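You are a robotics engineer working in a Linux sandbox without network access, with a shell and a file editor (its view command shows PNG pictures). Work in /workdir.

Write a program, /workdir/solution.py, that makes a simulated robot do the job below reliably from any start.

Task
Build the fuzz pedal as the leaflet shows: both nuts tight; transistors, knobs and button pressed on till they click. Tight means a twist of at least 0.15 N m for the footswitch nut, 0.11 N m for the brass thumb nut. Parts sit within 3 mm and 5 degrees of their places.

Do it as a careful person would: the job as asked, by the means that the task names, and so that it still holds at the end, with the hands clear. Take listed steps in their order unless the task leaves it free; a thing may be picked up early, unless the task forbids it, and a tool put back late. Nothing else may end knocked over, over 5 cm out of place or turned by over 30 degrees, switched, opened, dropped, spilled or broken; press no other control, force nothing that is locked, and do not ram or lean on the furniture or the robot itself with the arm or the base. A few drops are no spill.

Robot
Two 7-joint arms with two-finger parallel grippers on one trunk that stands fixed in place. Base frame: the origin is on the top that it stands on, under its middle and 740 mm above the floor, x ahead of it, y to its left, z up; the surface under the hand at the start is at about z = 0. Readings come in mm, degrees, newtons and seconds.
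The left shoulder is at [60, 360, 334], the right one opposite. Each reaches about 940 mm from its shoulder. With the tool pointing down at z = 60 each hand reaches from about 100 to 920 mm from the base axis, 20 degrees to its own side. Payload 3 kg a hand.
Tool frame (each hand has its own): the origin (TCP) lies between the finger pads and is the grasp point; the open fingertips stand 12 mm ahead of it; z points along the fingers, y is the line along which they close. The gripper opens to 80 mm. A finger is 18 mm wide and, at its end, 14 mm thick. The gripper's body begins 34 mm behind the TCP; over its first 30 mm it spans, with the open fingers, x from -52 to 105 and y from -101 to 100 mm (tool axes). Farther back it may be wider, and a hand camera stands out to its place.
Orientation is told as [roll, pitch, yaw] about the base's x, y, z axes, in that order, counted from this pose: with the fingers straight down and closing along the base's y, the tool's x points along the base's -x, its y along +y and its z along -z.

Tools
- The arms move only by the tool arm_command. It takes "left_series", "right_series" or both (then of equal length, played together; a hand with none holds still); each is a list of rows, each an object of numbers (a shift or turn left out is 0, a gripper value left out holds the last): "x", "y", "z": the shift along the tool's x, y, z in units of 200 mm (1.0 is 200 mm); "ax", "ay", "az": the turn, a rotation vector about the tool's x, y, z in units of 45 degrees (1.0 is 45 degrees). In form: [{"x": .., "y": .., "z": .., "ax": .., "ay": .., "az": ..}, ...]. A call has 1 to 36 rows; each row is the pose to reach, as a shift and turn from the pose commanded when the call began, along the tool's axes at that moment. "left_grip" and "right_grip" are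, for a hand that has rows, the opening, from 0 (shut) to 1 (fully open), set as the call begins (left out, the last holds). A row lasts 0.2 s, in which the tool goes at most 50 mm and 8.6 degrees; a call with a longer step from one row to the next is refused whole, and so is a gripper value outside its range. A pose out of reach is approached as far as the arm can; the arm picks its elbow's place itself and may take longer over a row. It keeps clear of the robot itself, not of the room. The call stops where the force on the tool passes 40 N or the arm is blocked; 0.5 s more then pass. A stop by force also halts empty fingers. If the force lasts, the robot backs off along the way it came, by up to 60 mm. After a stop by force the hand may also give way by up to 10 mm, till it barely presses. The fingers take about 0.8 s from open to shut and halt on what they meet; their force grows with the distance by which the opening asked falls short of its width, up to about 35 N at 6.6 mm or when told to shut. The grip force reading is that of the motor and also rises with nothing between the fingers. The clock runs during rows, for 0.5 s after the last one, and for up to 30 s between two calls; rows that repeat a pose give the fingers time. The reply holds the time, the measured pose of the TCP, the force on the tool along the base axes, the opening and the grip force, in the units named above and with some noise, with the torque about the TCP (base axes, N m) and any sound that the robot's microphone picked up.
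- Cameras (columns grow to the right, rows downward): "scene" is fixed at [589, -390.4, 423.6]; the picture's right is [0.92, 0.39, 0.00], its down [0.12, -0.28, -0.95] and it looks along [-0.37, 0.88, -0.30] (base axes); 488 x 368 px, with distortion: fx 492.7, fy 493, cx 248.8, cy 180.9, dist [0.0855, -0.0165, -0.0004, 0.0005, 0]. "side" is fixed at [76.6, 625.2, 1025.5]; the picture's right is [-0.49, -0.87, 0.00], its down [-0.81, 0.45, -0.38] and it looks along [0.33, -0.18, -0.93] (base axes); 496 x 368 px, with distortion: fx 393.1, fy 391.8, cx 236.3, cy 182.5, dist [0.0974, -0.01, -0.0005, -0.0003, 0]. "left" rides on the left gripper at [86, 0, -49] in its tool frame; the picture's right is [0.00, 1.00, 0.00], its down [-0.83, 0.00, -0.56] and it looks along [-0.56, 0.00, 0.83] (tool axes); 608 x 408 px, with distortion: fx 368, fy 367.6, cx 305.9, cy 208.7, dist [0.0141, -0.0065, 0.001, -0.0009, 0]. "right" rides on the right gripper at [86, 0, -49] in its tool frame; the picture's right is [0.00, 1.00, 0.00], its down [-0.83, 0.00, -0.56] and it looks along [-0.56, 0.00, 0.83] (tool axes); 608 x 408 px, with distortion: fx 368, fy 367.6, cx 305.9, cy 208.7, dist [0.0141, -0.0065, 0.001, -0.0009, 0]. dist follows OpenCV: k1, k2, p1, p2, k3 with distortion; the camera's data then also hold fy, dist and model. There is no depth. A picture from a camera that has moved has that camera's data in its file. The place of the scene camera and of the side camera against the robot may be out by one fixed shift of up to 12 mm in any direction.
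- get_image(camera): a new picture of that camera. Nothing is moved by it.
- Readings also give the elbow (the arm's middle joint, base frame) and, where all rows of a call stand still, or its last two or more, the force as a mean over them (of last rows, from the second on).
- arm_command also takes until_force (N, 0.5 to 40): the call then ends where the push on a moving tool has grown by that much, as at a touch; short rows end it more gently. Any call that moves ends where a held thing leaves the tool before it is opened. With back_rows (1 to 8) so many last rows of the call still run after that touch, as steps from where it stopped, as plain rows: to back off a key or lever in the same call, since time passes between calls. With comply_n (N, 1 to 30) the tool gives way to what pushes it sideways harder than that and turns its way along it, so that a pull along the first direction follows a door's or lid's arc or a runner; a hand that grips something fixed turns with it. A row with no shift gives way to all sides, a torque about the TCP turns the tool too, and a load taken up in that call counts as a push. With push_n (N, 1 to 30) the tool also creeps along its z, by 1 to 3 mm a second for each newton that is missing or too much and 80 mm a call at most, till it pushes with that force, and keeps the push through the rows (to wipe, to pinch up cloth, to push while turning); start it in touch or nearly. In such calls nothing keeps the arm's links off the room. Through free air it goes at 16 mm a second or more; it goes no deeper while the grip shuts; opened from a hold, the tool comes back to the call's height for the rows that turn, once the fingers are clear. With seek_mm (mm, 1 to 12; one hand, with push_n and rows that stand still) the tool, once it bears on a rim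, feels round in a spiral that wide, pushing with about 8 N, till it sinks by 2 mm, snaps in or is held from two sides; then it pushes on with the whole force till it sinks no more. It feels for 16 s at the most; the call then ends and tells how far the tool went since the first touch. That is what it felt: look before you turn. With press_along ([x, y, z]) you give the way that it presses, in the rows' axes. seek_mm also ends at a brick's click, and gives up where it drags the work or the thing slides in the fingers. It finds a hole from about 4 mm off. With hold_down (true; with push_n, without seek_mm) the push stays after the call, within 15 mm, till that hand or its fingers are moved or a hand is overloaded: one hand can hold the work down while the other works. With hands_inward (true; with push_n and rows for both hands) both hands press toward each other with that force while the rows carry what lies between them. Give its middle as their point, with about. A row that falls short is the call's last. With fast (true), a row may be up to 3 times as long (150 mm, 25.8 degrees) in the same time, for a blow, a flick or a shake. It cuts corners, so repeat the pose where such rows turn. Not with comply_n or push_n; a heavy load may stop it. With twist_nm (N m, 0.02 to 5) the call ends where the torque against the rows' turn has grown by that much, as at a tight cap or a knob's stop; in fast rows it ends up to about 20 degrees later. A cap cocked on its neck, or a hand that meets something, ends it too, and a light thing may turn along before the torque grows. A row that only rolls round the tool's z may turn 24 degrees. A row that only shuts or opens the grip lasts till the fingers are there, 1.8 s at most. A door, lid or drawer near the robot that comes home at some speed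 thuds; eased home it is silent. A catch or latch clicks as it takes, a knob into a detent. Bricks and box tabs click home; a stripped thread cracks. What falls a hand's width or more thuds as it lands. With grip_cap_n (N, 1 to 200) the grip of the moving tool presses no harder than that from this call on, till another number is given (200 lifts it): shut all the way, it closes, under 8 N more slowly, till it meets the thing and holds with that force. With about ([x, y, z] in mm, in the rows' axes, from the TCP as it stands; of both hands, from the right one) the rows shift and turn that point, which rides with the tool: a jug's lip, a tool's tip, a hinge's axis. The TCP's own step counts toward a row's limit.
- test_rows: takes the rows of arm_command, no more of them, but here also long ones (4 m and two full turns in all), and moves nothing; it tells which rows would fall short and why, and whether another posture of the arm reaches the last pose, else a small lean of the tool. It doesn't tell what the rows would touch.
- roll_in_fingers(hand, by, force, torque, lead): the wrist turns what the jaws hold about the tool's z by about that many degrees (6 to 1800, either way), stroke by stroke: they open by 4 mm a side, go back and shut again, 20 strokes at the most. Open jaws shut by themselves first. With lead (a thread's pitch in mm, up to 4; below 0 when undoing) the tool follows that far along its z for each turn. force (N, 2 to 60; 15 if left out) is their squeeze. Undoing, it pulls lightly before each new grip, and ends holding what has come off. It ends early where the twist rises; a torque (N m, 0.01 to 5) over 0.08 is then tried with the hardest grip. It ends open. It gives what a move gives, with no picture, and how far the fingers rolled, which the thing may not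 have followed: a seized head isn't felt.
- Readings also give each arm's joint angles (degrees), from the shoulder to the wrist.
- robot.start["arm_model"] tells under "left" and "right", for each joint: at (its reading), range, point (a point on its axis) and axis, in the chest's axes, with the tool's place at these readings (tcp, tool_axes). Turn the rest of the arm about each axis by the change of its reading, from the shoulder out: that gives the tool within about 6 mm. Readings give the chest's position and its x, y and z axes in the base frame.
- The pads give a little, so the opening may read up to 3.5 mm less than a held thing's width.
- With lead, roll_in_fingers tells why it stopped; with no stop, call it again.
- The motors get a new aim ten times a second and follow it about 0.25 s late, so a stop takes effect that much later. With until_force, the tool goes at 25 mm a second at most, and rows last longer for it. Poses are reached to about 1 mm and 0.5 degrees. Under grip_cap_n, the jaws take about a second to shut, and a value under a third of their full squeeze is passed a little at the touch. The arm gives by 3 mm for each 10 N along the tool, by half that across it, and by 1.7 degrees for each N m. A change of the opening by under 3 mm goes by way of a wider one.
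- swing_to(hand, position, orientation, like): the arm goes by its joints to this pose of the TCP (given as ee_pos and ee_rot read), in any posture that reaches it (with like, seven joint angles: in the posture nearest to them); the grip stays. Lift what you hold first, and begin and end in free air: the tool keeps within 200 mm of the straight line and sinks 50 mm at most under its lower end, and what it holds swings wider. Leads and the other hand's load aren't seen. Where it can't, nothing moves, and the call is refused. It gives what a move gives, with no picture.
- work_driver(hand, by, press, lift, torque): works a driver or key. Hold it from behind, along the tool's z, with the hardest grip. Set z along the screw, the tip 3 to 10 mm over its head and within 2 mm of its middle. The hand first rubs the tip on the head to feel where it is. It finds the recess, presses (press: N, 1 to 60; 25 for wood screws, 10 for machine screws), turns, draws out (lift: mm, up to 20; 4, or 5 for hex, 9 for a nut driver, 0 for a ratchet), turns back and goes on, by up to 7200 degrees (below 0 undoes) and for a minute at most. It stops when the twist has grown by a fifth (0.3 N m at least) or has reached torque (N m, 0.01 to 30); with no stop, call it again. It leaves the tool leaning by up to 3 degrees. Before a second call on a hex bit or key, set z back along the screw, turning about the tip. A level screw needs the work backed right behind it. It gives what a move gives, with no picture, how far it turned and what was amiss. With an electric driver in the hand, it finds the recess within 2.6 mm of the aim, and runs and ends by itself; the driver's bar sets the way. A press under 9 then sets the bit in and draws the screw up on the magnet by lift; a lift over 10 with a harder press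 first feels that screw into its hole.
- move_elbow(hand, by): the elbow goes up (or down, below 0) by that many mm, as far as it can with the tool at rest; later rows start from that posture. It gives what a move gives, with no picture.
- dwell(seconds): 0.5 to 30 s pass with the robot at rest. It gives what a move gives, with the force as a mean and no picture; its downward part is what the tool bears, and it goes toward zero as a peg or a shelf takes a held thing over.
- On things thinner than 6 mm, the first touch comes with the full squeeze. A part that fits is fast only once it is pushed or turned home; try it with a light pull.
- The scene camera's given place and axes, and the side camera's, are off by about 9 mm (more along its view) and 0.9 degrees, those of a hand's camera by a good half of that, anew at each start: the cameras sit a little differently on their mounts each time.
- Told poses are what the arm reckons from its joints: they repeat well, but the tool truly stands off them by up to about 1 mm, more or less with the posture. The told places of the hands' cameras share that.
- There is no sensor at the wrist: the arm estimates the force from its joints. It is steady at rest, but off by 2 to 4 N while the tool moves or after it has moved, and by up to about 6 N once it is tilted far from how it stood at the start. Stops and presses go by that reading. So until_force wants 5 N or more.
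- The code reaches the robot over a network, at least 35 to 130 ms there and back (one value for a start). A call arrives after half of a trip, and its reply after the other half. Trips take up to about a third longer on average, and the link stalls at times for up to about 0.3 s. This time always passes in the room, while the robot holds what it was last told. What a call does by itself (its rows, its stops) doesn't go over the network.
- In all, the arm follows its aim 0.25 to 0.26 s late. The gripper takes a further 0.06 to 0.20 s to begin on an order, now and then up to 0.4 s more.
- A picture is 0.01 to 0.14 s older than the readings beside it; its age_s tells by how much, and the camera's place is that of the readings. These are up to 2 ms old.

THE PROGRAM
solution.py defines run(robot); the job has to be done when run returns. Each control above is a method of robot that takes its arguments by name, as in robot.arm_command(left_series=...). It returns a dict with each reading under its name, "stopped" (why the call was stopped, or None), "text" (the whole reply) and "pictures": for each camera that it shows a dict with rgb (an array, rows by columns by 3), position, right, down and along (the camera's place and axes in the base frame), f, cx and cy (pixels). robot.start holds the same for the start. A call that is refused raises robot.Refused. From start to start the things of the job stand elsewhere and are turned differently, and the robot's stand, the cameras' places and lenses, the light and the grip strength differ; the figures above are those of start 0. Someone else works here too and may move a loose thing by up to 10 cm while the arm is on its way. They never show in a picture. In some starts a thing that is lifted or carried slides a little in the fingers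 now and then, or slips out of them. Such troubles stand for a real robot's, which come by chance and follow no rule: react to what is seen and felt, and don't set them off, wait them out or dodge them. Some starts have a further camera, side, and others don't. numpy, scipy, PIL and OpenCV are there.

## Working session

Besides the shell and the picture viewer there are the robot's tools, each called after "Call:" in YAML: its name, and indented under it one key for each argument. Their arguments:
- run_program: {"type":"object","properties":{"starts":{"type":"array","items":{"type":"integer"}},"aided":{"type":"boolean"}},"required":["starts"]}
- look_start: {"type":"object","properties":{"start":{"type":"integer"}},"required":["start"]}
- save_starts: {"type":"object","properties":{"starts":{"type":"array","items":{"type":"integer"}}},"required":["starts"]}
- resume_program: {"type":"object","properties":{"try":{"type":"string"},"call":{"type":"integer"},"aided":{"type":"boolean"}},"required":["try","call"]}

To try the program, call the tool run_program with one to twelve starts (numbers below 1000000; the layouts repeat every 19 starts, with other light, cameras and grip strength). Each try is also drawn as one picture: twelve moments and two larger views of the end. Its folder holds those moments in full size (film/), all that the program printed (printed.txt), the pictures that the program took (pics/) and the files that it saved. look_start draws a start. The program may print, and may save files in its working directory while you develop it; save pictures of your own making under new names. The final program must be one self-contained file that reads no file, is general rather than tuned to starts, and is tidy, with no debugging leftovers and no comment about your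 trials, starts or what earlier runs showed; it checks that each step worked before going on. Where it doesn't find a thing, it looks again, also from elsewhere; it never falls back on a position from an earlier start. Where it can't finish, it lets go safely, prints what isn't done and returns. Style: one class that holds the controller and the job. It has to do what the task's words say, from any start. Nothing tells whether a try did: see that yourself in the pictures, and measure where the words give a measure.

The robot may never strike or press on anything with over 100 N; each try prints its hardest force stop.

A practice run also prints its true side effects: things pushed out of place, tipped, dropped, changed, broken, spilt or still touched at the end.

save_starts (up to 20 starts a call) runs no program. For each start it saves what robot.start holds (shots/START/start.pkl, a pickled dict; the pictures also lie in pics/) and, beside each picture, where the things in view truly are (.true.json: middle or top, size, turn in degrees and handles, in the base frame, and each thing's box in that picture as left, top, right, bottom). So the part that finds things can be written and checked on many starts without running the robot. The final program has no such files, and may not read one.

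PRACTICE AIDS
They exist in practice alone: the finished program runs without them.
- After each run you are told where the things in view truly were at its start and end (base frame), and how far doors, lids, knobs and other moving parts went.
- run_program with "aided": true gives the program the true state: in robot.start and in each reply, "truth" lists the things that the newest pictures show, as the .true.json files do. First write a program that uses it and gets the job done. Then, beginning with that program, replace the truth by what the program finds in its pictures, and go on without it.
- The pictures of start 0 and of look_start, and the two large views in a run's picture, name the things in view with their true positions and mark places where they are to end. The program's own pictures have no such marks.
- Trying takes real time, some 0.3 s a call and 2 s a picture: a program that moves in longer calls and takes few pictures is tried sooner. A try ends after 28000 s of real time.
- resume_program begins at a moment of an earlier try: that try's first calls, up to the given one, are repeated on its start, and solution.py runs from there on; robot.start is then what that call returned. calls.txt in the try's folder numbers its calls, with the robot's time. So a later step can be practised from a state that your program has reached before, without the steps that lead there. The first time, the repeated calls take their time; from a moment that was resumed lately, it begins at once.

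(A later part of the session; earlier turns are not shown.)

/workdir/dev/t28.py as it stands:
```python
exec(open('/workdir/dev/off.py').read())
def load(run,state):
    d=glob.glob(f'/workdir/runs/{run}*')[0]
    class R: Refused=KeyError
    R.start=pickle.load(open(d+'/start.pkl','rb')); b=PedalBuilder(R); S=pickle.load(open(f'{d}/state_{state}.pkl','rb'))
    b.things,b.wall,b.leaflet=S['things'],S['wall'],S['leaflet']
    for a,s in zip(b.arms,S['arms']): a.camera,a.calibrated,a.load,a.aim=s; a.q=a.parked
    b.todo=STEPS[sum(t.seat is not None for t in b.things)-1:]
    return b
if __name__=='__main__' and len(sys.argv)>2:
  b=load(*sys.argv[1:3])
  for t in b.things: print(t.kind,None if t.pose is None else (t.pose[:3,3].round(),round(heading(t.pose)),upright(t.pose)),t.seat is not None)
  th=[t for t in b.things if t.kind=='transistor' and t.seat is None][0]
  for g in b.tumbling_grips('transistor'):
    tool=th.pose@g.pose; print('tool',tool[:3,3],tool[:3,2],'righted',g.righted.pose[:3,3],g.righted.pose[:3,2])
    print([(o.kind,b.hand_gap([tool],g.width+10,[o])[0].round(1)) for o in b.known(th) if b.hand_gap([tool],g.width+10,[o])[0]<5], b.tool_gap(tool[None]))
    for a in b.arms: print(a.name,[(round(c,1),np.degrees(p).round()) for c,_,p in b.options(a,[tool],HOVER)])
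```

```bash
cd /workdir && cat src/50_handle.py
```

```text
    # ---------------------------------------------------------------- handling

    def go(self, arm, poses):
        """Travel to the handiest of the tool poses; gives its number, or None."""
        for _, number, posture in self.options(arm, poses)[:3]:
            if self.travel(arm, posture):
                return number
        return None

    @staticmethod
    def aimed(arm, target, spot, yaw, lean):
        """The tool pose, so turned and leant, from which the target lies at a spot of the camera's frame."""
        pose = frame(yaw=yaw) @ DOWN @ frame(pitch=lean)
        return frame(*(target - carry(pose @ arm.camera, np.array(spot, float)))) @ pose

    def calibration_poses(self, arm, thing, wanted):
        middle = carry(thing.pose, np.array([0, 0, 25.0 if thing.kind in LARGE else 10.0]))
        return [self.aimed(arm, middle, spot, yaw + turn, lean) for yaw, lean, spot in wanted for turn in (-25, 0, 25)]

    def calibrate(self, arm):
        """Find how the camera sits on the hand, from views of one part from several sides."""
        def merit(thing):
            reachable = {number // 3 for _, number, _ in self.options(arm, self.calibration_poses(arm, thing, CALIBRATION_VIEWS))}
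            return (len(reachable) + 2 * (thing.kind == 'cover') + 2 * (thing.kind in LARGE)) * (len(reachable) >= 4)

        merits = [(merit(thing), thing) for thing in self.known() if thing.kind in SYMMETRY]
        for _, thing in sorted((each for each in merits if each[0]), key=lambda each: -each[0]):
            known, views, guides, wanted = thing.pose, [], [], list(CALIBRATION_VIEWS)
            while wanted:
                number = self.go(arm, self.calibration_poses(arm, thing, wanted))
                if number is None:
                    break
                wanted.pop(number // 3)
                view = self.look(arm)
                self.search(view, thing, 28, (-4, 0, 4))
                share, count = self.fit([thing], [view], (8, 8, 8, 0.7, 0.7, 3), reaches=(10, 6, 4, 2.5, 1.5))
                if share > 0.65 and count > 80:
                    views.append(view)
                    guides.append(inverse(view.tool @ arm.camera) @ thing.pose)
                thing.pose = known
            if len(views) >= 4:
                camera = arm.camera
                self.fit([thing], views, (20, 20, 1, 0, 0, 5), (5, 5, 5, 1, 1, 1), (80, 20, 6), guides)
                share, _ = self.fit([thing], views, (2, 2, 1, 0, 0, 1), (2, 2, 2, 0.5, 0.5, 0.5))
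                self.trace('calibrated', arm.name, thing.kind, len(views), share, offset(camera, arm.camera))
                if share > 0.65:
                    self.put(thing, frame(*thing.pose[:2, 3], known[2, 3], heading(thing.pose)))
                    arm.calibrated = True
                    return
                arm.camera, thing.pose = camera, known

    def locate(self, thing, views, radius=0.0):
        """Measure a thing in close views, searching within the radius; a setback if it is not there."""
        if thing.seat is not None:
            thing.pose = frame(z=thing.seat[2, 3] - thing.pose[2, 3]) @ thing.pose
        known, fits = thing.pose, []
        for searching in range(2 if radius else 1):
            thing.pose = known
            if searching:
                self.search(views[-1], thing, radius, self.search_turns(thing))
            share, count = self.fit([thing], views, self.sliding(thing, 3, 0.5, 3), reaches=(5, 3, 2, 1.5, 1.5))
            fits.append((share * (count >= 20), thing.pose))
        share, thing.pose = max(fits, key=lambda each: each[0])
        self.trace('locate', thing.kind, share, count, offset(known, thing.pose))
        if share < 0.45:
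            self.lose(thing)
            raise RuntimeError(f'the {thing.kind} is not where it was')
        self.put(thing, thing.pose)

    def swivel(self, view, thing, axis):
        """Measure a thing again that may have turned about an upright axis; gives the share of its edges found."""
        turns = np.arange(-45, 46, 1.5)
        poses = [turned(thing.pose, axis, turn) for turn in turns]
        merits = [self.match(view, thing, pose, np.zeros((1, 3)), 1)[0] for pose in poses] - np.abs(turns) / 500
        thing.pose = poses[merits.argmax()]
        return self.fit([thing], [view], self.sliding(thing, 2, 0, 3), reaches=(5, 3, 2, 1.5, 1.5))[0]

    @staticmethod
    def sliding(thing, across, up, turn):
        """The spread, along and about its own axes, of a thing that can only slide and turn on the table."""
        vertical = np.abs(thing.pose[2, :3])
        return np.r_[across + (up - across) * vertical, turn * vertical]

    def vantage(self, arm, posture, thing):
        """Of the postures beside this one, the one from which the thing shows best, with no load hanging over it."""
        tool, view = self.links(arm, posture)[0, 7], self.blank(arm)
        shifts = np.array([(-back, aside, 0) for back in (0, 35, 70, 105, -60) for aside in (0, -55, 55, -110, 110)])
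        poses = np.array([frame(*carry(frame(yaw=heading(tool)), shift)) @ tool for shift in shifts])
        postures, reached = self.follow(arm, np.tile(posture, (len(poses), 1)), poses)
        merits = reached * (self.arm_gap(arm, postures) > 15) * (1 - length(shifts * (1, 1.5, 0) + (35, 0, 0)) / 400)
        for number in np.flatnonzero(merits):
            view.tool = poses[number]
            over = arm.load and (np.abs((inverse(thing.pose) @ view.tool)[:2, 3]) < np.add(SHAPES[thing.kind][0][3:5], 12)).all()
            merits[number] *= len(self.outline(view, thing, step=3)[0]) * (0.6 if over else 1)
        return postures[merits.argmax()] if merits.any() else posture

    def look_at(self, arm, thing):
        """Take a picture of a thing under the hand."""
        self.move(arm, self.links(arm, self.vantage(arm, arm.q, thing))[0, 7])
        return self.look(arm)

    def blank(self, arm):
        return self.make_view(arm, self.robot.start['pictures'][arm.name])

    @staticmethod
    def grips(kind, fetching=False, standing=True):
        """The ways to hold a part: the tool's pose in its frame, the width between the pads, and a cost."""
        holds, rest, highest = HOLDS[kind] + SPARE_HOLDS.get(kind, []) * fetching, np.eye(4), SHAPES[kind][0][6] - 3.5
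        if not standing:
            rest = on_side(kind)
            sides = [(holds[0][3], (0, 180)), (-2 * rest[0, 3], (90, 270))][:1 if kind in SYMMETRY else 2]
            highest = rest[2, 3] - 3
            holds = [(0, 0, tips, width, turns) for tips in (1.5, highest) for width, turns in sides]
        found = []
        for number, (x, y, tips, width, turns) in enumerate(holds):
            for lean, ahead in LEANS[:None if fetching else 1]:
                tool = frame(ahead * np.sign(lean)) @ DOWN @ frame(pitch=lean)
                corner = carry(tool, np.array([(9, 0, 12), (-9, 0, 12)]))[:, 2].min()
                height = max(tips - corner, 2.5 - carry(tool, HAND_CORNERS)[:, 2].min())
                if height + corner > max(tips, highest) + 0.5:
                    continue
                found += [SimpleNamespace(pose=inverse(rest) @ frame(x, y, height, turn) @ tool, width=width, tumbled=None,
                                          cost=(abs(lean) + abs(x)) / 20 + ahead + 0.3 * number) for turn in turns]
        return found

    def tumbling_grips(self, kind, standing):
        """The ways to hold a part so as to stand it up or lay it on its side, each with the grip that it then counts as."""
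        rest, width, found = on_side(kind), HOLDS[kind][0][3], []
        for leans in TUMBLES:
            tools = np.array([DOWN @ frame(pitch=lean) for lean in leans])
            heights = np.maximum(1.2 - carry(tools, self.hand_corners(0))[..., 2].min(1), (rest[2, 3], 2 - rest[0, 3]))
            ahead, along = np.linalg.solve(tools[:, 2, [0, 2]], heights - (rest[2, 3], 3 - rest[0, 3]))
            low, high = tools @ frame(ahead, 0, along)
            poses = [inverse(rest) @ frame(z=rest[2, 3], yaw=180 * (leans[0] < 0)) @ low, frame(z=3 - rest[0, 3]) @ high]
            before, after = (SimpleNamespace(pose=pose, width=width, cost=0) for pose in poses[::-1 if standing else 1])
            before.tumbled = after
            found.append(before)
        return found

    def holds(self, kind, places, grips, play, things):
        """The ways, clear of the things, to hold a part at one of the places with one of the grips."""
        places = np.array([place @ frame(yaw=turn) for place in places
                           for turn in (SYMMETRY.get(kind, ANY_TURN) if upright(place) else (0,))])
        found = []
        for grip in grips:
            tools = places @ grip.pose
            gaps = np.min([self.hand_gap(above(tools, rise), grip.width + play, things)
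                           for rise in ((0, 10, 25) if tools[:, 2, 2].max() > -0.99 else (0,))], 0)
            found += [SimpleNamespace(grip=grip, place=place, tool=tool, cost=grip.cost + 6 / (gap + 1))
                      for place, tool, gap in zip(places, tools, gaps) if gap > 0.7]
        return found

    def stances(self, arm, holds, start=None, margin=5.0):
        """The holds that the arm can take, each with the posture over it, cheapest first."""
        found = [SimpleNamespace(**{**vars(holds[i]), 'cost': holds[i].cost + cost, 'arm': arm, 'posture': posture})
                 for cost, i, posture in self.options(arm, [hold.tool for hold in holds], HOVER, margin, start)]
        return sorted(found, key=lambda stance: stance.cost)

    def takes(self, thing, things, grips=None, margin=5.0):
        """The stances in which either arm can take the thing from among the things, cheapest first."""
        holds = self.holds(thing.kind, [thing.pose], grips or self.grips(thing.kind, True, upright(thing.pose)), 10, things)
        found = [take for arm in self.arms for take in self.stances(arm, holds, margin=margin)]
        for take in found:
            take.cost += 1.5 * self.idle(take.arm) + 3 * (not take.arm.calibrated)
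        return sorted(found, key=lambda take: take.cost)

    def plan(self, thing, places, fetching=False, start=None):
        """The cheapest way to take the thing, where it is or at another start, and to put it at one of the places."""
        origin = SimpleNamespace(kind=thing.kind, pose=thing.pose if start is None else start)
        standing, best, tried = upright(origin.pose), None, set()
        if standing == any(map(upright, places)):
            grips = self.grips(thing.kind, fetching, standing)
        else:
            grips = self.tumbling_grips(thing.kind, standing)
        for take in self.takes(origin, self.known(thing), grips, 5 if fetching else 12) if places else ():
            if (take.arm.name, id(take.grip)) in tried or best and best.cost < take.cost + take.grip.cost + 1:
                continue
            tried.add((take.arm.name, id(take.grip)))
            holds = self.holds(thing.kind, places, [take.grip.tumbled or take.grip], 5, self.known(thing))
            for put in self.stances(take.arm, holds, take.posture)[:1]:
                if not best or take.cost + put.cost < best.cost:
                    best = SimpleNamespace(cost=take.cost + put.cost, thing=thing, take=take, put=put)
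        return best

    def reach(self, arm, posture):
        if not self.travel(arm, posture):
            raise RuntimeError('the arm found no way')

    def check_grip(self, arm, view):
        """A setback if the held part has slid or turned in the fingers, so that it is put down and taken afresh."""
        thing, known = arm.load, view.tool @ arm.load.grip
        thing.pose = known
        before = self.fit([thing], [view], (0.3, 0.3, 0.3, 0, 0, 0), reaches=(2, 1.5))[0]
        slides = np.array([(x, 0, z) for x in np.arange(-3, 3.1, 0.5) for z in np.arange(-1, 10, 0.5)])
        shifts, pinch, fits = slides @ view.tool[:3, :3].T, np.abs(thing.grip[1, :3]), []
        for turn, tilt in [(turn, tilt) for turn in (0, -3, 3)[:1 + 2 * (thing.kind == 'board')]
                           for tilt in (0, -4, 4)[:1 + 2 * (thing.kind in SYMMETRY)]]:
            pose = view.tool @ frame(yaw=turn, pitch=tilt) @ thing.grip
            merits = self.match(view, thing, pose, shifts, 0) - length(slides * (0.03, 0, 0.01))
            thing.pose = frame(*shifts[merits.argmax()]) @ pose
            share, count = self.fit([thing], [view], np.r_[0.6 - 0.4 * pinch, 3 * pinch + (0, 0, 2 * (thing.kind == 'board'))])
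            fits.append(((share - 0.01 * abs(tilt)) * (count > 20), thing.pose))
        share, thing.pose = max(fits, key=lambda each: each[0])
        points = self.cloud(thing.kind, 8)
        moved = length(carry(thing.pose, points) - carry(known, points)).max()
        self.trace('grip', thing.kind, before, share, moved, offset(known, thing.pose))
        if share > max(before + 0.15, 0.4) and moved > 2.2 and self.whim < 3:
            raise RuntimeError(f'the {thing.kind} has slid in the fingers')

    def come_to(self, thing, stance):
        """Look at the thing from close by and lower the open fingers beside it."""
        arm, grip, opening = stance.arm, stance.grip.pose, stance.grip.width + 10
        if not arm.calibrated:
            self.calibrate(arm)
        self.put(thing, stance.place)
        self.reach(arm, self.vantage(arm, stance.posture, thing))
        views = [self.look(arm)]
        self.locate(thing, views, 12)
        if self.hand_gap([thing.pose @ grip], opening, self.known(thing))[0] < 0.2:
            raise RuntimeError(f'there is no room for this grip on the {thing.kind}')
        clear = carry(thing.pose, self.cloud(thing.kind))[:, 2].max() + 20 - (thing.pose @ grip)[2, 3]
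        self.move(arm, above(thing.pose @ grip, HOVER), above(thing.pose @ grip, clear), opening=opening)
        self.locate(thing, views + [self.look(arm)])
        self.move(arm, above(thing.pose @ grip, clear - 2), thing.pose @ grip, until_force=10)
        if length(offset(thing.pose @ grip, arm.pose)[:3]) > 2.5:
            arm.refused.append(stance.posture)
            raise RuntimeError(f'the fingers met something on the way to the {thing.kind}')

    def pick(self, plan):
        """Take the thing, see how it sits in the fingers and lift it."""
        thing, arm, grip, width = plan.thing, plan.take.arm, plan.take.grip.pose, plan.take.grip.width
        self.trace('pick', thing.kind, arm.name, plan.cost, offset(np.eye(4), grip))
        self.come_to(thing, plan.take)
        self.move(arm, opening=0)
        self.trace('gripped', offset(thing.pose @ grip, arm.pose), arm.gap, arm.force)
        if not width - 3.5 < arm.gap < width + 1.5:
            self.move(arm, opening=width + 10)
            self.lose(thing)
            raise RuntimeError(f'the fingers did not close on the {thing.kind}')
        thing.grip, thing.width, arm.load = inverse(arm.pose) @ thing.pose, arm.gap, thing
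        thing.origin, thing.returns = thing.pose, 0
        spread = self.sliding(thing, 0.1, 1, 2) + np.r_[1.5 * np.abs(thing.grip[1, :3]), 0, 0, 0]
        share, count = self.fit([thing], [self.look(arm)], spread)
        self.trace('in hand', share, count, offset(thing.origin, thing.pose))
        thing.grip = inverse(arm.pose) @ thing.pose
        if plan.take.grip.tumbled:
            thing.grip, thing.origin = inverse(plan.take.grip.tumbled.pose), plan.put.place
        self.move(arm, above(arm.aim, HOVER))

    def placings(self, arm, places):
        """The stances in which the arm can put its load at one of the places."""
        grip = SimpleNamespace(pose=inverse(arm.load.grip), width=arm.gap, cost=0)
        return self.stances(arm, self.holds(arm.load.kind, places, [grip], 5, self.known()), arm.q)

    def release(self, arm):
        thing, arm.load = arm.load, None
        self.put(thing, arm.pose @ thing.grip)
        self.move(arm, opening=arm.gap + 5)
        self.move(arm, above(arm.aim, HOVER))

    def set_down(self, arm, places):
        """Put the load on the table, at the handiest of the places where nothing is in its way."""
        thing, tried = arm.load, []
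        for stance in self.placings(arm, list(places)):
            if len(tried) == 3 or any(length(stance.place[:3, 3] - old) < 10 for old in tried):
                continue
            tried.append(stance.place[:3, 3])
            if not self.travel(arm, stance.posture):
                continue
            thing.pose = arm.pose @ thing.grip
            if thing.kind in LARGE and arm.gap < 10 and self.swivel(self.look(arm), thing, arm.pose[:3, 3]) > 0.5:
                self.trace('swivelled', offset(arm.pose @ thing.grip, thing.pose))
                thing.grip = inverse(arm.pose) @ thing.pose
            home = stance.place @ inverse(thing.grip)
            self.move(arm, above(home, HOVER), above(home, 14))
            self.move(arm, frame(z=4) @ home, frame(z=-5) @ home, step=2.5, until_force=7)
            if arm.pose[2, 3] - home[2, 3] < 7:
                self.release(arm)
                return self.put(thing, stance.place)
            self.move(arm, above(home, HOVER))
        raise RuntimeError(f'the {thing.kind} could not be put down')

    def shift(self, plan):
        self.pick(plan)
        self.set_down(plan.take.arm, [plan.put.place])

    def free_places(self, thing, near, apart=0.0, yaw=0.0, things=None):
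        """Handy places with room for the thing and the fingers; first those so far from a point, and so turned."""
        floor = np.ones((500, 500), np.uint8)
        for other in things or self.known(thing) + self.reserved:
            cells = carry(other.pose, self.cloud(other.kind, 8))[:, :2] / 3 + 150
            cv2.fillConvexPoly(floor, cv2.convexHull(cells.astype(np.int32)), 0)
        floor = 3 * cv2.distanceTransform(floor, cv2.DIST_L2, 5)
        spots = np.array([(x, y) for x in range(170, 470, 15) for y in np.arange(self.wall - 640, self.wall - 110, 15)])
        turns = range(-180, 180, 30) if len(SYMMETRY.get(thing.kind, ())) == 1 else (0,)
        places = np.tile([frame(yaw=yaw + turn) for turn in turns], (len(spots), 1, 1))
        places[:, :2, 3] = np.repeat(spots, len(turns), 0)
        a, b = SHAPES[thing.kind][0][3:5]
        sole = [(x, y, 90) for x in np.linspace(-a, a, int(a / 6) + 2) for y in np.linspace(-b, b, int(b / 6) + 2)]
        columns, rows, _ = np.moveaxis(carry(places, np.array(sole)) / 3 + 150, -1, 0).astype(int)
        room = floor[rows, columns].min(1)
        cramped = (130 - self.room_gap(carry(places, np.array([(-a, 0, 90), (a, 0, 90)]))).min(1)).clip(0)
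        merit = np.minimum(room, 40) - 0.5 * cramped - 0.1 * np.abs(length(places[:, :2, 3] - near[:2]) - apart)
        merit = np.where(room > 14, merit - 0.05 * np.abs(np.tile(turns, len(spots))), -np.inf)
        ends = carry(places, np.array([(a, 0, 0)]))[:, 0]
        while np.isfinite(merit.max()):
            yield places[merit.argmax()]
            merit[length(ends - ends[merit.argmax()]) < 50] = -np.inf

    def loose(self):
        return [thing for thing in self.known() if thing.kind in HOLDS and thing.seat is None]

    def apart(self, one, other):
        """How far apart two things are, seen from above."""
        one, other = (carry(thing.pose, self.cloud(thing.kind, 8))[:, :2] for thing in (one, other))
        return length(one[:, None] - other).min()

    def blockers(self, thing, spared):
        """The loose neighbours that keep the hand from the thing."""
        loose = [other for other in self.loose() if not among(other, spared)]
        staying = [other for other in self.known(thing) if not among(other, loose)]
        if not self.takes(thing, staying):
            return []
        for other in sorted(loose, key=lambda other: -self.apart(thing, other)):
            if self.takes(thing, staying + [other]):
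                staying.append(other)
        return [other for other in loose if not among(other, staying)]

    def rakes(self, cover, things):
        """The stances with the fingers behind a long side of the cover, from which it can be drawn into reach."""
        _, _, _, _, half, _, top = SHAPES['cover'][0]
        grips = [SimpleNamespace(pose=frame(along, side * (half + 11.5), top + 3, 90 * side) @ DOWN @ frame(pitch=lean),
                                 pull=-side * RAKE, width=64, cost=abs(along) / 10 - lean / 10)
                 for side in BOTH if self.takes(SimpleNamespace(kind='cover', pose=cover.pose @ frame(0, -side * RAKE)), things)
                 for along in (0, -15, 15, -30, 30) for lean in (0, -18, -30, -35, -40)]
        holds = self.holds('cover', [cover.pose], grips, 10, things + [cover])
        return sorted((stance for arm in self.arms for stance in self.stances(arm, holds)), key=lambda stance: stance.cost)

    def rake(self, cover, spared):
        """Draw the cover away from what keeps the hand from gripping it; False if there is no way to."""
        stances = self.rakes(cover, [other for other in self.known(cover) if not among(other, self.loose())])
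        if not stances:
            return False
        arm, grip, reserved = stances[0].arm, stances[0].grip, self.reserved
        places = np.array([cover.pose @ frame(0, grip.pull * share) for share in np.linspace(0, 1.2, 7)])
        lane = [SimpleNamespace(kind='cover', pose=place) for place in places]
        self.reserved = reserved + lane
        cleared = all(self.relocate(other, lambda: self.free_places(other, places[-1, :3, 3], 280), spared)
                      for other in self.loose() if other is not cover and (
                          min(self.apart(other, each) for each in lane) < 15 or self.hand_gap(places @ grip.pose, 74, [other]).min() < 3))
        self.reserved = reserved
        if cleared:
            self.come_to(cover, stances[0])
            cover.pose = cover.pose @ frame(0, grip.pull)
            self.move(arm, cover.pose @ grip.pose, step=5, until_force=15)
            self.move(arm, frame(z=TRAVEL_FLOOR - 30) @ arm.aim)
        return cleared

    def relocate(self, thing, find_places, spared=()):
        """Move a loose thing to one of the first places found, after what is in the hand's way; False if there is no way to."""
        spared = [*spared, thing]
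        for _ in range(4):
            if self.takes(thing, self.known(thing)):
                places = iter(find_places())
                while some := list(islice(places, 3)):
                    if plan := self.plan(thing, some, True):
                        self.shift(plan)
                        return True
                return False
            if not any(self.relocate(other, lambda: self.free_places(other, thing.pose[:3, 3], 280), spared)
                       for other in self.blockers(thing, spared)) and not (thing.kind == 'cover' and self.rake(thing, spared)):
                break
        return False

    def resting_places(self, thing, near, standing):
        """Some free places near a point, for a part that stands or for one that lies on its side."""
        places = list(islice(self.free_places(thing, near), 12))
        return places if standing else [place @ frame(yaw=turn) @ on_side(thing.kind) for place in places for turn in range(0, 360, 45)]

    def tumble(self, thing):
        """Stand up a lying part or lay down a standing one; it is first moved if the leaning hand has too little room."""
        standing = upright(thing.pose)

        def way(start):
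            plan = self.plan(thing, self.resting_places(thing, start[:3, 3], not standing)[:24 if standing else 4], start=start)
            return plan if plan and plan.cost < 9 + 4 * self.whim else None

        if not way(thing.pose):
            self.relocate(thing, lambda: filter(way, self.resting_places(thing, thing.pose[:3, 3], standing)))
        plan = way(thing.pose)
        if not plan:
            raise RuntimeError(f'there is no room to turn the {thing.kind} over')
        self.shift(plan)

    def set_right(self, thing):
        """Stand a dropped part up, or on its other end if it would not fit on this one."""
        if thing.near is not None and thing.misfits > 1 and upright(thing.pose):
            self.tumble(thing)
            thing.pose, thing.misfits = thing.pose @ frame(z=SHAPES[thing.kind][0][6], roll=180), 0
        if not upright(thing.pose):
            self.tumble(thing)

    def roll_room(self, arm, posture, pose):
        """How far the tool can roll back and forth at a pose near a posture, in degrees."""
        room = []
        for way in (-10, 10):
            turn, now = 0, posture
            while True:
                now, reached = self.follow(arm, now, pose @ frame(yaw=turn + way))
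                if not reached[0] or abs(now[0, 6]) > 2.6 or self.arm_gap(arm, now)[0] < 12 or abs(turn) == 140:
                    break
                turn += way
            room.append(turn)
        return room
```

```bash
cd /workdir && cat src/60_job.py
```

```text
    # ---------------------------------------------------------------- the job

    def lower(self, arm, home, force):
        """Go straight down till home or a touch; gives how far short of home it ended, and whether a click came."""
        reply = self.move(arm, frame(z=home[2, 3] - arm.pose[2, 3] - 0.3 * force - 1.5) @ arm.aim, step=2.5, until_force=force)
        self.trace('down', force, offset(home, arm.pose), arm.force)
        return arm.pose[2, 3] - home[2, 3], 'snap' in reply['text'] or 'click' in reply['text']

    def feel_in(self, arm, home, step, forces):
        """Lower the held part into its seat, trying close by where it meets a rim."""
        short = 0.0
        for x, y in PECKS:
            if x or y:
                self.settle(arm, frame(z=short + 2.5) @ home @ frame(x, y))
            for force in forces:
                short, clicked = self.lower(arm, home, force)
                if clicked or short < 2:
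                    return short, clicked
        raise RuntimeError(f'the {step.kind} did not go in')

    def lay(self, arm, thing, home, step):
        """Lower the part into its seat, let go, and see that it sits there."""
        if arm.load:
            self.feel_in(arm, home, step, (7,))
            self.release(arm)
        else:
            self.move(arm, frame(z=HOVER) @ home)
        host, known = self.host(step), thing.pose
        seat = min((step.seat @ frame(yaw=turn) for turn in SYMMETRY.get(thing.kind, ANY_TURN)),
                   key=lambda pose: abs(offset(host.pose @ pose, known)[5]))
        thing.pose = host.pose @ seat
        share, count = self.fit([thing], [self.look_at(arm, thing)], (1.5, 1.5, 1, 0, 0, 2), reaches=(6, 4, 2.5, 1.5))
        error = offset(host.pose @ seat, thing.pose)
        self.trace('confirm', thing.kind, share, count, error)
        if share < 0.3 or length(error[:3]) > 3:
            self.lose(thing)
            raise RuntimeError(f'the {step.kind} is not in its seat')
        return seat @ nudge(error * (1, 1, 0, 0, 0, 1) * (thing.kind in LARGE))

    def press(self, arm, thing, home, step):
        """Push the part on till it clicks: in the fingers or, once it stands free and straight, with their tips."""
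        clicked = False
        if arm.load:
            clicked = self.feel_in(arm, home, step, (7, 13))[1] or self.lower(arm, home, 13)[1]
            self.release(arm)
        if not clicked:
            top = frame(z=SHAPES[step.kind][0][6] - HOLDS[step.kind][0][2]) @ home
            self.move(arm, frame(z=16) @ top)
            self.move(arm, opening=0)
            clicked = any(self.lower(arm, top, force)[1] for force in (9, 17, 26))
            self.move(arm, frame(z=HOVER) @ top)
        if not clicked:
            raise RuntimeError(f'the {step.kind} did not click')
        return step.seat

    def wind(self, arm, start, nut, angle, twist, step=23.0):
        """Grip the nut, turn it while pressing down a little and let go; gives the angle, and whether the twist ended it."""
        width, first = HOLDS[nut.kind][0][3], arm.aim
        reply = self.roll(arm, angle, 0, 1.5, step, twist_nm=twist)
        done, held = (offset(first, arm.pose)[5] + 40) % 360 - 40, abs(arm.gap - width + 1) < 2.5
        self.trace('stroke', round(angle), done, bool(reply['stopped']), arm.pose[2, 3] - start[2, 3], arm.gap)
        self.roll(arm, -done, width + 6, -3)
        arm.aim = arm.pose
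        self.move(arm, start)
        if not held:
            self.doubt(nut, f'the fingers did not close on the {nut.kind}')
        return done, bool(reply['stopped'])

    def doubt(self, nut, reason):
        nut.seat = None
        self.lose(nut)
        raise RuntimeError(reason)

    def play_under(self, arm, start, nut):
        """Feel for the top of the nut and of the cover beside it.

        Gives how far the nut still stands over the cover, and the pose, just clear of the cover, to turn it from.
        """
        bore, levels, over = SHAPES[nut.kind][1][3], [], frame(z=17) @ start
        for opening in (2 * bore + 2, HOLDS[nut.kind][0][3] + 6):
            self.move(arm, over)
            self.move(arm, opening=opening)
            self.move(arm, frame(z=-10) @ start, step=1.5, until_force=8)
            levels.append(arm.pose[2, 3])
        play, start = levels[0] - levels[1] - NUT_HEIGHT[nut.kind], frame(z=levels[1] + 3.5 - start[2, 3]) @ start
        self.move(arm, start)
        self.trace('play', play, np.array(levels) - over[2, 3] + 17)
        if play < -3:
            self.doubt(nut, f'the {nut.kind} is not on its thread')
        return play, start

    def turn_of(self, view, cover, axis):
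        """By how much the cover has turned about an upright axis, told from what is yellow in the picture."""
        steps = np.arange(-300, 300, 4.0)
        table = np.stack(np.meshgrid(steps + axis[0], steps + axis[1], 0), -1).reshape(-1, 3)
        rgb, seen = self.colours(view, table)
        seen &= self.framed(view, self.project(view, table) * (1, 1.25))
        yellow = np.log((rgb[seen, 1] + 4) / (rgb[seen, 2] + 4))
        points = np.vstack([(view.tool @ view.arm.camera)[:3, 3], table[seen]])

        def likeness(turn):
            local = carry(inverse(turned(cover.pose, axis, turn)), points)
            return np.corrcoef(self.hidden(local[1:], local[0], SHAPES['cover']), yellow)[0, 1]

        best = max(range(-180, 180, 6), key=likeness)
        best = max(range(best - 5, best + 6), key=likeness)
        self.trace('turn', best, likeness(best))
        if not likeness(best) > 0.55:
            self.lose(cover)
            raise RuntimeError('the cover is not where it was')
        return best

    def screw(self, arm, nut, home, step):
        """Run the nut down in long strokes, then tighten it in short, slow ones with the whole strength of the grip.

        The twist is read too roughly to go by alone. So the short strokes go on well past the seat, unless the
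        twist rises far over that of a tight nut or the pedal, which is pressed on the table, turns along.
        """
        host, tight, fresh = self.host(step), TIGHT[step.kind], bool(arm.load)
        back, forth = self.roll_room(arm, arm.q, home)
        start, angle = frame(z=3) @ home @ frame(yaw=back), (250 - forth) * fresh
        if fresh:
            self.feel_in(arm, frame(z=THREAD_LENGTH) @ home, step, (9,))
        nut.pose, nut.seat, arm.load = host.pose @ step.seat, host.seat @ step.seat, None
        if fresh:
            self.wind(arm, start, nut, forth, tight + 0.1)
        for _ in range(5):
            while angle > 20:
                angle -= max(self.wind(arm, start, nut, min(angle, forth - back), tight + 0.1)[0], 30)
            play, start = self.play_under(arm, start, nut)
            angle = 360 * (play - 0.7) / THREAD_PITCH
            if play < 1.1:
                break
        else:
            raise RuntimeError(f'the {step.kind} does not run down its thread')
        first, stops = self.turn_of(self.look(arm), host, start[:3, 3]), 0
        for number in range(TIGHTENING_STROKES + int(18 * play / THREAD_PITCH)):
            stops += self.wind(arm, start @ frame(yaw=number % 3 * 10), nut, 20, tight + TWIST_ERROR, 2.5)[1]
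            turn = self.turn_of(self.look(arm), host, start[:3, 3])
            if first - turn > 15 or stops > 2:
                break
        self.trace('tightened', number, first, turn, stops)
        self.put(host, turned(host.pose, start[:3, 3], turn * (abs(turn) > 6)))
        if self.play_under(arm, start, nut)[0] > 0.7:
            raise RuntimeError(f'the {step.kind} is not all the way down')
        self.move(arm, above(arm.aim, HOVER))
        return step.seat

    def seat_stances(self, arm, step):
        """The stances in which the arm can bring its load, or else its open fingers, to the step's seat."""
        seats = [self.host(step).pose @ step.seat]
        if arm.load:
            return self.placings(arm, seats)
        others = [thing for thing in self.known() if thing.kind != step.kind or thing.seat is not None]
        return self.stances(arm, self.holds(step.kind, seats, self.grips(step.kind)[:1], 6, others))

    def approach(self, arm, step):
        """Bring the hand just over the step's seat; gives the tool pose with the part home."""
        host, grip, stances = self.host(step), self.grips(step.kind)[0], self.seat_stances(arm, step)
        if not stances:
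            raise RuntimeError(f'the hand cannot get at the seat of the {step.kind}')
        if step.way == 'screw':
            stances = sorted(stances[:8], key=lambda each: each.cost - np.ptp(self.roll_room(arm, each.posture, each.tool)) / 40)
        seat = inverse(host.pose) @ stances[0].place

        def home():
            return host.pose @ seat @ (inverse(arm.load.grip) if arm.load else grip.pose)

        self.reach(arm, self.vantage(arm, stances[0].posture, host))
        views = [self.look(arm)]
        self.locate(host, views, 12)
        if arm.load:
            self.check_grip(arm, views[-1])
        self.move(arm, frame(z=HOVER) @ home(), frame(z=step.entry + 6) @ home(), opening=None if arm.load else grip.width + 6)
        views.append(self.look(arm))
        self.locate(host, views)
        if arm.load:
            self.check_grip(arm, views[-1])
        self.settle(arm, frame(z=step.entry + 3) @ home())
        self.trace('over', offset(home(), arm.pose))
        return home()

    def host(self, step):
        return next(thing for thing in self.things if thing.kind == step.host)

    def effort(self, place):
        """The cost of the hardest step on a base at this place."""
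        if not self.fittings:
            built = [SimpleNamespace(kind='base', pose=np.eye(4))]
            for step in STEPS:
                seat = next(thing.pose for thing in built if thing.kind == step.host) @ step.seat
                self.fittings.append([hold.tool for hold in self.holds(step.kind, [seat], self.grips(step.kind), 5, built)])
                built.append(SimpleNamespace(kind=step.kind, pose=seat))
        hardest = 0.0
        for step, tools in zip(STEPS, self.fittings):
            costs, wanted = [99.0], 10 if step.way == 'screw' else 1
            for arm in self.arms[::-1]:
                if min(costs) > max(hardest, 4) and hardest < 99:
                    costs += [cost for cost, _, _ in self.options(arm, place @ np.array(tools), HOVER, 15)[wanted - 1:wanted]]
            hardest = max(hardest, min(costs))
        return hardest

    def lay_out(self):
        """Give the bare base a place where the arms can work on it and the pedal will be in no part's way."""
        base, loose = self.things[0], self.loose()
        takes = [self.takes(thing, [other for other in self.known(base) if not among(other, loose)]) for thing in loose]

        def pedal(place):
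            return [SimpleNamespace(kind='cover', pose=place @ frame(z=z)) for z in (0, 22)]

        def hindered(things):
            return [thing for thing, ways in zip(loose, takes) if ways and not any(
                self.hand_gap([take.tool], take.grip.width + 10, things)[0] > 2 for take in ways)]

        def trouble(place):
            lost = sum(among(thing, stuck) for thing in hindered([SimpleNamespace(kind='base', pose=place)]))
            return max(self.effort(place), 4) + 2 * len(hindered(pedal(place))) + 30 * lost + 2.5 * (place is not base.pose)

        def clear(thing):
            return self.relocate(thing, lambda: self.free_places(thing, place[:3, 3], 200))

        stuck, places, self.reserved = hindered([base]), [base.pose], []
        if trouble(base.pose) > 6.5:
            large = [thing for thing in self.known(base) if thing.kind in LARGE or thing.kind not in HOLDS]
            for things in (self.known(base), large):
                free = islice(self.free_places(base, base.pose[:3, 3], 0, heading(base.pose), things), 80)
                places += islice((place for place in free if self.effort(place) < 12), 6)
        for place in sorted(places, key=trouble)[:6]:
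            self.reserved, staying = pedal(place), place is base.pose
            blocking = hindered(self.reserved) + [thing for thing in loose if not staying and self.apart(thing, self.reserved[0]) < 12]
            if (all(clear(thing) for thing in loose if among(thing, blocking) and not among(thing, stuck))
                    and (staying or self.relocate(base, lambda: [place]))):
                for thing in stuck:
                    clear(thing)
                break
        self.reserved = []

    def fetch(self, step):
        """Take a loose part for the step in a grip that allows to fit it; gives the arm."""
        loose = [thing for thing in self.things if thing.kind == step.kind and thing.seat is None]
        seat = self.host(step).pose @ step.seat

        def suits(place):
            return self.plan(thing, [seat], start=place)

        def places():
            return self.free_places(thing, seat[:3, 3], yaw=heading(seat))

        for _ in range(3):
            plans = [plan for plan in (self.plan(thing, [seat]) for thing in loose) if plan]
            if plans:
                plan = min(plans, key=lambda plan: plan.cost)
                self.pick(plan)
                return plan.take.arm
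            for thing in sorted(loose, key=lambda thing: not self.takes(thing, self.known(thing))):
                if self.relocate(thing, lambda: filter(suits, places())) or self.relocate(thing, places):
                    break
            else:
                break
        raise RuntimeError(f'the {step.kind} is out of reach')

    def waiting(self, step):
        """A part that already stands on the step's seat, if there is one."""
        for thing in self.known():
            errors = np.abs([offset(self.host(step).pose @ step.seat @ frame(yaw=turn), thing.pose)
                             for turn in SYMMETRY.get(step.kind, ANY_TURN)])
            if thing.kind == step.kind and (errors < (3.5, 3.5, 9, 8, 8, 8)).all(1).any():
                return thing
        return None

    def do_step(self, step):
        """Fit the step's part; one that was dropped on its seat is left there at the first go, and a nut always."""
        self.find_missing()
        for thing in self.loose():
            self.set_right(thing)
        thing = self.waiting(step)
        if thing and (step.way == 'screw' or step is not self.resumed):
            self.resumed = step
            arm = min(self.arms, key=lambda arm: min([99] + [stance.cost for stance in self.seat_stances(arm, step)]) + 9 * (not arm.calibrated))
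        else:
            if step is STEPS[0]:
                self.lay_out()
            arm = self.fetch(step)
            thing = arm.load
        host, home = self.host(step), self.approach(arm, step)
        thing.misfits += step.way != 'lay'
        thing.seat = host.seat @ getattr(self, step.way)(arm, thing, home, step)
        self.put(host, host.pose)

    def put_back(self, arm):
        """Put the load where it came from; failing that at a free place, and in the end straight down."""
        thing = arm.load
        thing.returns += 1
        if thing.returns == 1:
            self.set_down(arm, [thing.origin])
        elif thing.returns < 4:
            self.set_down(arm, self.resting_places(thing, arm.pose[:3, 3], upright(thing.origin)))
        else:
            self.move(arm, frame(z=-self.lowest(arm, arm.pose) - 3) @ arm.aim, step=2.5, until_force=7)
            self.release(arm)
            self.lose(thing)

    def recover(self):
        """Draw the hands up out of the work and put back what they hold."""
        for arm in self.arms:
            rise = TRAVEL_FLOOR + 4 - self.lowest(arm, arm.pose)
            if rise > 7:
                if not arm.load:
                    self.move(arm, opening=arm.gap + 6)
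                self.move(arm, above(arm.aim, rise))
            if arm.load:
                self.put_back(arm)

    def persist(self, action, *arguments):
        """Do something, starting afresh after each setback; gives the last setback if it never worked."""
        setbacks = []
        while len(setbacks) < ATTEMPTS and setbacks[-REPEATS:] != setbacks[-1:] * REPEATS or not setbacks:
            self.whim = min(len(setbacks), 3)
            try:
                if setbacks:
                    self.recover()
                action(*arguments)
                return None
            except (RuntimeError, self.robot.Refused) as setback:
                self.trace('SETBACK', setback)
                setbacks.append(str(setback))
        return setbacks[-1]

    def park(self):
        for arm in sorted(self.arms, key=lambda arm: arm.pose[2, 3]):
            self.reach(arm, arm.parked)

    def build(self):
        trouble = self.persist(self.find_all)
        while self.todo and not trouble:
            self.trace('==== STEP', self.todo[0].kind)
            for arm in self.arms:
                arm.refused.clear()
            trouble = self.persist(self.do_step, self.todo[0])
            if not trouble:
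                self.todo.pop(0)
        if trouble:
            print(f'Not done: {", ".join(step.kind for step in self.todo)} ({trouble}).')
            self.persist(self.recover)
        self.persist(self.park)
```

```bash
cd /workdir && cat dev/t26.py dev/ed.py dev/e34.py dev/dev0.py dev/t29.py; ls runs | tail -8
```

```text
exec(open('/workdir/dev/off.py').read())
run=sys.argv[1]; ids=list(map(int,sys.argv[2:]))
b=builder(int(run.split('start')[1])); st=sorted(glob.glob(f'/workdir/runs/{run}/state_*.pkl'))
S=pickle.load(open(st[-1],'rb')); b.wall,b.leaflet=S['wall'],S['leaflet']
for a in b.arms: a.calibrated=True
views=[shot(b,run,i) for i in ids]
for t in b.things:
    if not hasattr(t,'near'): t.near=None
b.todo=STEPS[sum(t.seat is not None for t in b.things)-1:]
b.trace=lambda *w: print(*w)
miss=b.missing(); print([(t.kind,t.near) for t in miss])
spots=np.unique(np.vstack([b.table_spots(t.near,135) for t in miss]),axis=0); t0=time.time()
b.detect(miss,views,spots); print(time.time()-t0)
for c in sorted(b.candidates,key=lambda c:-c.score)[:6]: print(c.kind,round(c.score,2),c.pose[:3,3],c.pose[:3,2])
for t in views[-1].truth or []:
    if KIND.get(t['name']) in [m.kind for m in miss]: print(t['name'],t['centre'],t['yaw'],t['tilt'])
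sheet([overlay(b,v,[m for m in miss if m.pose is not None],3,(300,300)) for v in views],4)
def sub(f,a,b,n=1):
    f={'H':'00_head','I':'10_init','A':'20_arm','S':'30_see','F':'40_find','G':'50_handle','J':'60_job'}.get(f,f); f=f if '/' in f else f'/workdir/src/{f}.py'
    s=open(f).read(); assert s.count(a)>=1,(f,a); open(f,'w').write(s.replace(a,b) if n==0 else s.replace(a,b,n))
def between(f,a,b,new):
    f={'H':'00_head','I':'10_init','A':'20_arm','S':'30_see','F':'40_find','G':'50_handle','J':'60_job'}.get(f,f); f=f if '/' in f else f'/workdir/src/{f}.py'
    s=open(f).read(); i=s.index(a); j=s.index(b,i) if b else len(s); open(f,'w').write(s[:i]+new+s[j:])
def run(robot):
    b=auto(robot,'061')
    go_on(b,12)


import pickle,time
np.set_printoptions(suppress=True, precision=2, linewidth=200)
KIND={'pedal base':'base','pedal battery':'battery','fuzz circuit board':'board','spacer':'spacer','footswitch':'footswitch','pedal cover':'cover','transistor':'transistor','pedal knob':'knob','footswitch nut':'footswitch nut','brass thumb nut':'thumb nut','footswitch button':'button'}
def fmt(w):
    if isinstance(w,(float,np.floating)): return f'{w:.2f}'
    if isinstance(w,SimpleNamespace): return getattr(w,'name',getattr(w,'kind','?'))
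    return str(w)
class Dev(PedalBuilder):
    n=0; calls=0; now=0; reply={}
    def trace(self,*words):
        if words[0]=='swing':
            arm,end,there=words[1:]
            if there and np.abs(arm.q-end).max()<0.06: return
            words=('swing ended elsewhere',arm.name,np.degrees(end).round(),np.degrees(arm.q).round())
        with open('trace.txt','a') as f: print(f'[{self.now:.0f}s #{self.calls} p{self.n-1}]',*map(fmt,words),file=f)
    def log(self,*words):
        self.trace('LOG',*words)
    def call(self,control,**a):
        r=super().call(control,**a); self.calls+=1; self.now=r.get('t',0); self.reply=r
        if r['stopped'] and not ('changed by as much' in r['stopped'] or 'twist_nm' in a) or 'leant' in r['text'] or 'heard' in r['text'].lower() or 'click' in r['text'].lower() or 'thud' in r['text'].lower() or 'push_n' in a or control not in('arm_command','swing_to','dwell'):
            self.trace('  >',control,{k:v for k,v in a.items() if 'series' not in k},r['stopped'] and ('TOUCH' if 'changed by as much' in r['stopped'] else r['stopped']),'|',' / '.join(l for l in r['text'].split('\n') if not l.startswith(('left_','right_','chest','t:','stopped in','left joints','right joints'))))
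        return r
    def look(self,arm):
        r=self.robot.get_image(camera=arm.name); pic=r['pictures'][arm.name]; self.calls+=1; self.truth=r.get('truth')
        for t in self.truth or []:
            if arm.load and KIND.get(t['name'])==arm.load.kind and length(t['centre']-arm.pose[:3,3])<45:
                mid=carry(arm.pose@arm.load.grip,np.array([0,0,t['size'][2]/2-.3])); d=(t['centre']-mid)@arm.pose[:3,:3]
                self.trace('    true in hand',d.round(1),'tilt',t['tilt'],'yaw',round((t['yaw']+90-heading(arm.pose@arm.load.grip)+180)%360-180))
        d=dict(pic=pic,arm=arm.name,pose=arm.pose,gap=arm.gap,camera=arm.camera,truth=self.truth,things=[dict(vars(t)) for t in self.things],load=[t is arm.load for t in self.things])
        pickle.dump(d,open(f'shot_{self.n:03d}.pkl','wb')); self.n+=1
        return self.make_view(arm,pic)
    def save(self,name):
        pickle.dump(dict(things=self.things,wall=self.wall,leaflet=self.leaflet,arms=[(a.camera,a.calibrated,a.load,a.aim) for a in self.arms]),open(f'state_{name}.pkl','wb')); self.trace('saved',name)
    def restore(self,f):
        d=pickle.load(open(f,'rb')); self.things=d['things']; [vars(t).setdefault('misfits',0) for t in self.things]; self.wall=d['wall']; self.leaflet=d['leaflet']
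        for a,s in zip(self.arms,d['arms']): a.camera,a.calibrated,a.load,a.aim=s
    def tell(self,kind):
        for t in self.reply.get('truth') or self.truth or []:
            if KIND.get(t['name'])==kind: print('    truth',kind,t['centre'],t['yaw']+90,t['tilt'],t['foot_top_z'])
    def from_shot(self,f):
        d=pickle.load(open(f,'rb')); self.things=[SimpleNamespace(**t) for t in d['things']]
        arm=self.arms[d['arm']=='right']; arm.camera=d['camera']; arm.calibrated=True
        for t,l in zip(self.things,d['load']):
            if l: arm.load=t
    def do_step(self,step):
        super().do_step(step); thing=[t for t in self.things if t.kind==step.kind and t.seat is not None and length((self.host(step).pose@step.seat-t.pose)[:3,3])<5][0]
        for t in self.truth or []:
            if step.way=='lay' and KIND.get(t['name'])==thing.kind and length(t['centre'][:2]-thing.pose[:2,3])<12: self.trace('    true seat',thing.kind,(t['centre'][:2]-thing.pose[:2,3]).round(1),'foot',t['foot_top_z'][0],'want',thing.pose[2,3],'tilt',t['tilt'])
        self.save(f'{self.calls}')
    def turn_of(self,*a):
        r=super().turn_of(*a); T={t['name']:t['yaw'] for t in self.truth or []}
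        self.trace('    along',r,'true',T.get('pedal cover'),T.get('brass thumb nut' if self.todo[0].kind=='thumb nut' else 'footswitch nut')); return r
def resumed(robot,run,shot=None,state=None):
    d=f'/workdir/runs/{run}/'; import glob; st=pickle.load(open(glob.glob('/workdir/runs/*_'+run.split('_')[1]+'/start.pkl')[0],'rb')); now=robot.start
    class R:
        Refused=robot.Refused; start={**st,**{k:v for k,v in now.items() if k.startswith(('left_','right_'))}}
        def __getattr__(s,n): return getattr(robot,n)
    pics=st['pictures']; b0=type('R0',(),{'start':st,'Refused':robot.Refused}); cams=[a.camera for a in Dev(b0).arms]
    b=Dev(R())
    for a,c in zip(b.arms,cams): a.camera=c
    if state: b.restore(d+f'state_{state}.pkl')
    if shot is not None: b.from_shot(d+f'shot_{shot:03d}.pkl')
    b.todo=STEPS[sum(t.seat is not None for t in b.things)-1:]
    for a in b.arms: a.aim=a.pose
    return b
def brief(r): return ' / '.join(l for l in r['text'].split('\n') if not l.startswith(('left_','right_','chest','t:','left joints','right joints')))
def rows_to(arm,pose,n=1): return {arm.name+'_series':[dict(zip(('x','y','z','ax','ay','az'),(offset(arm.aim,pose)*(i+1)/n/np.repeat([200,45],3)).tolist())) for i in range(n)]}
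def go_on(b,last=99):
    while b.todo and len(STEPS)-len(b.todo)<=last:
        b.trace('==== STEP',b.todo[0].kind)
        for a in b.arms: a.refused.clear()
        tr=b.persist(b.do_step,b.todo[0])
        if tr: print('FAILED',tr); break
        b.todo.pop(0)
    print('setbacks',open('trace.txt').read().count('SETBACK'))
def auto(robot,prefix):
    import glob
    best=None
    for f in glob.glob(f'/workdir/runs/{prefix}*/state_*.pkl'):
        d=pickle.load(open(f,'rb')); e=sum(length(a[3][:3,3]-robot.start[h+'_ee_pos']) for a,h in zip(d['arms'],HANDS))
        if not best or e<best[0]: best=(e,f)
    run,st=best[1].split('/')[-2:]; print(run,st,round(best[0],1))
    return resumed(robot,run,state=st[6:-4])
src=open('/workdir/dev/t5.py').read(); exec(src[:src.index('for s in map')])
src=open('/workdir/dev/t28.py').read(); exec(src[src.index('def load'):src.index('if __name__')])
for run,st in (('056_start143',195),('056_start146',159)):
    b=load(run,st); b.__class__=Mock; b.out=[]; t0=time.time()
    th=[t for t in b.things if t.kind=='transistor' and t.seat is None][0]
    Mock.pick0=getattr(Mock,'pick0',Mock.pick)
    def pick(self,plan):
        Mock.pick0(self,plan)
        if plan.take.grip.tumbled: plan.thing.grip=inverse(plan.take.grip.tumbled.pose)
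        self.out.append(str(np.degrees(plan.take.posture).round())+str(np.degrees(plan.put.posture).round()))
    Mock.pick=pick
    b.stand_up(th); print(*b.out,upright(th.pose),time.time()-t0)
056_start145
056_start146
057_start138
058_start146
059_start136
060_start136
061_start136
062_start136
```

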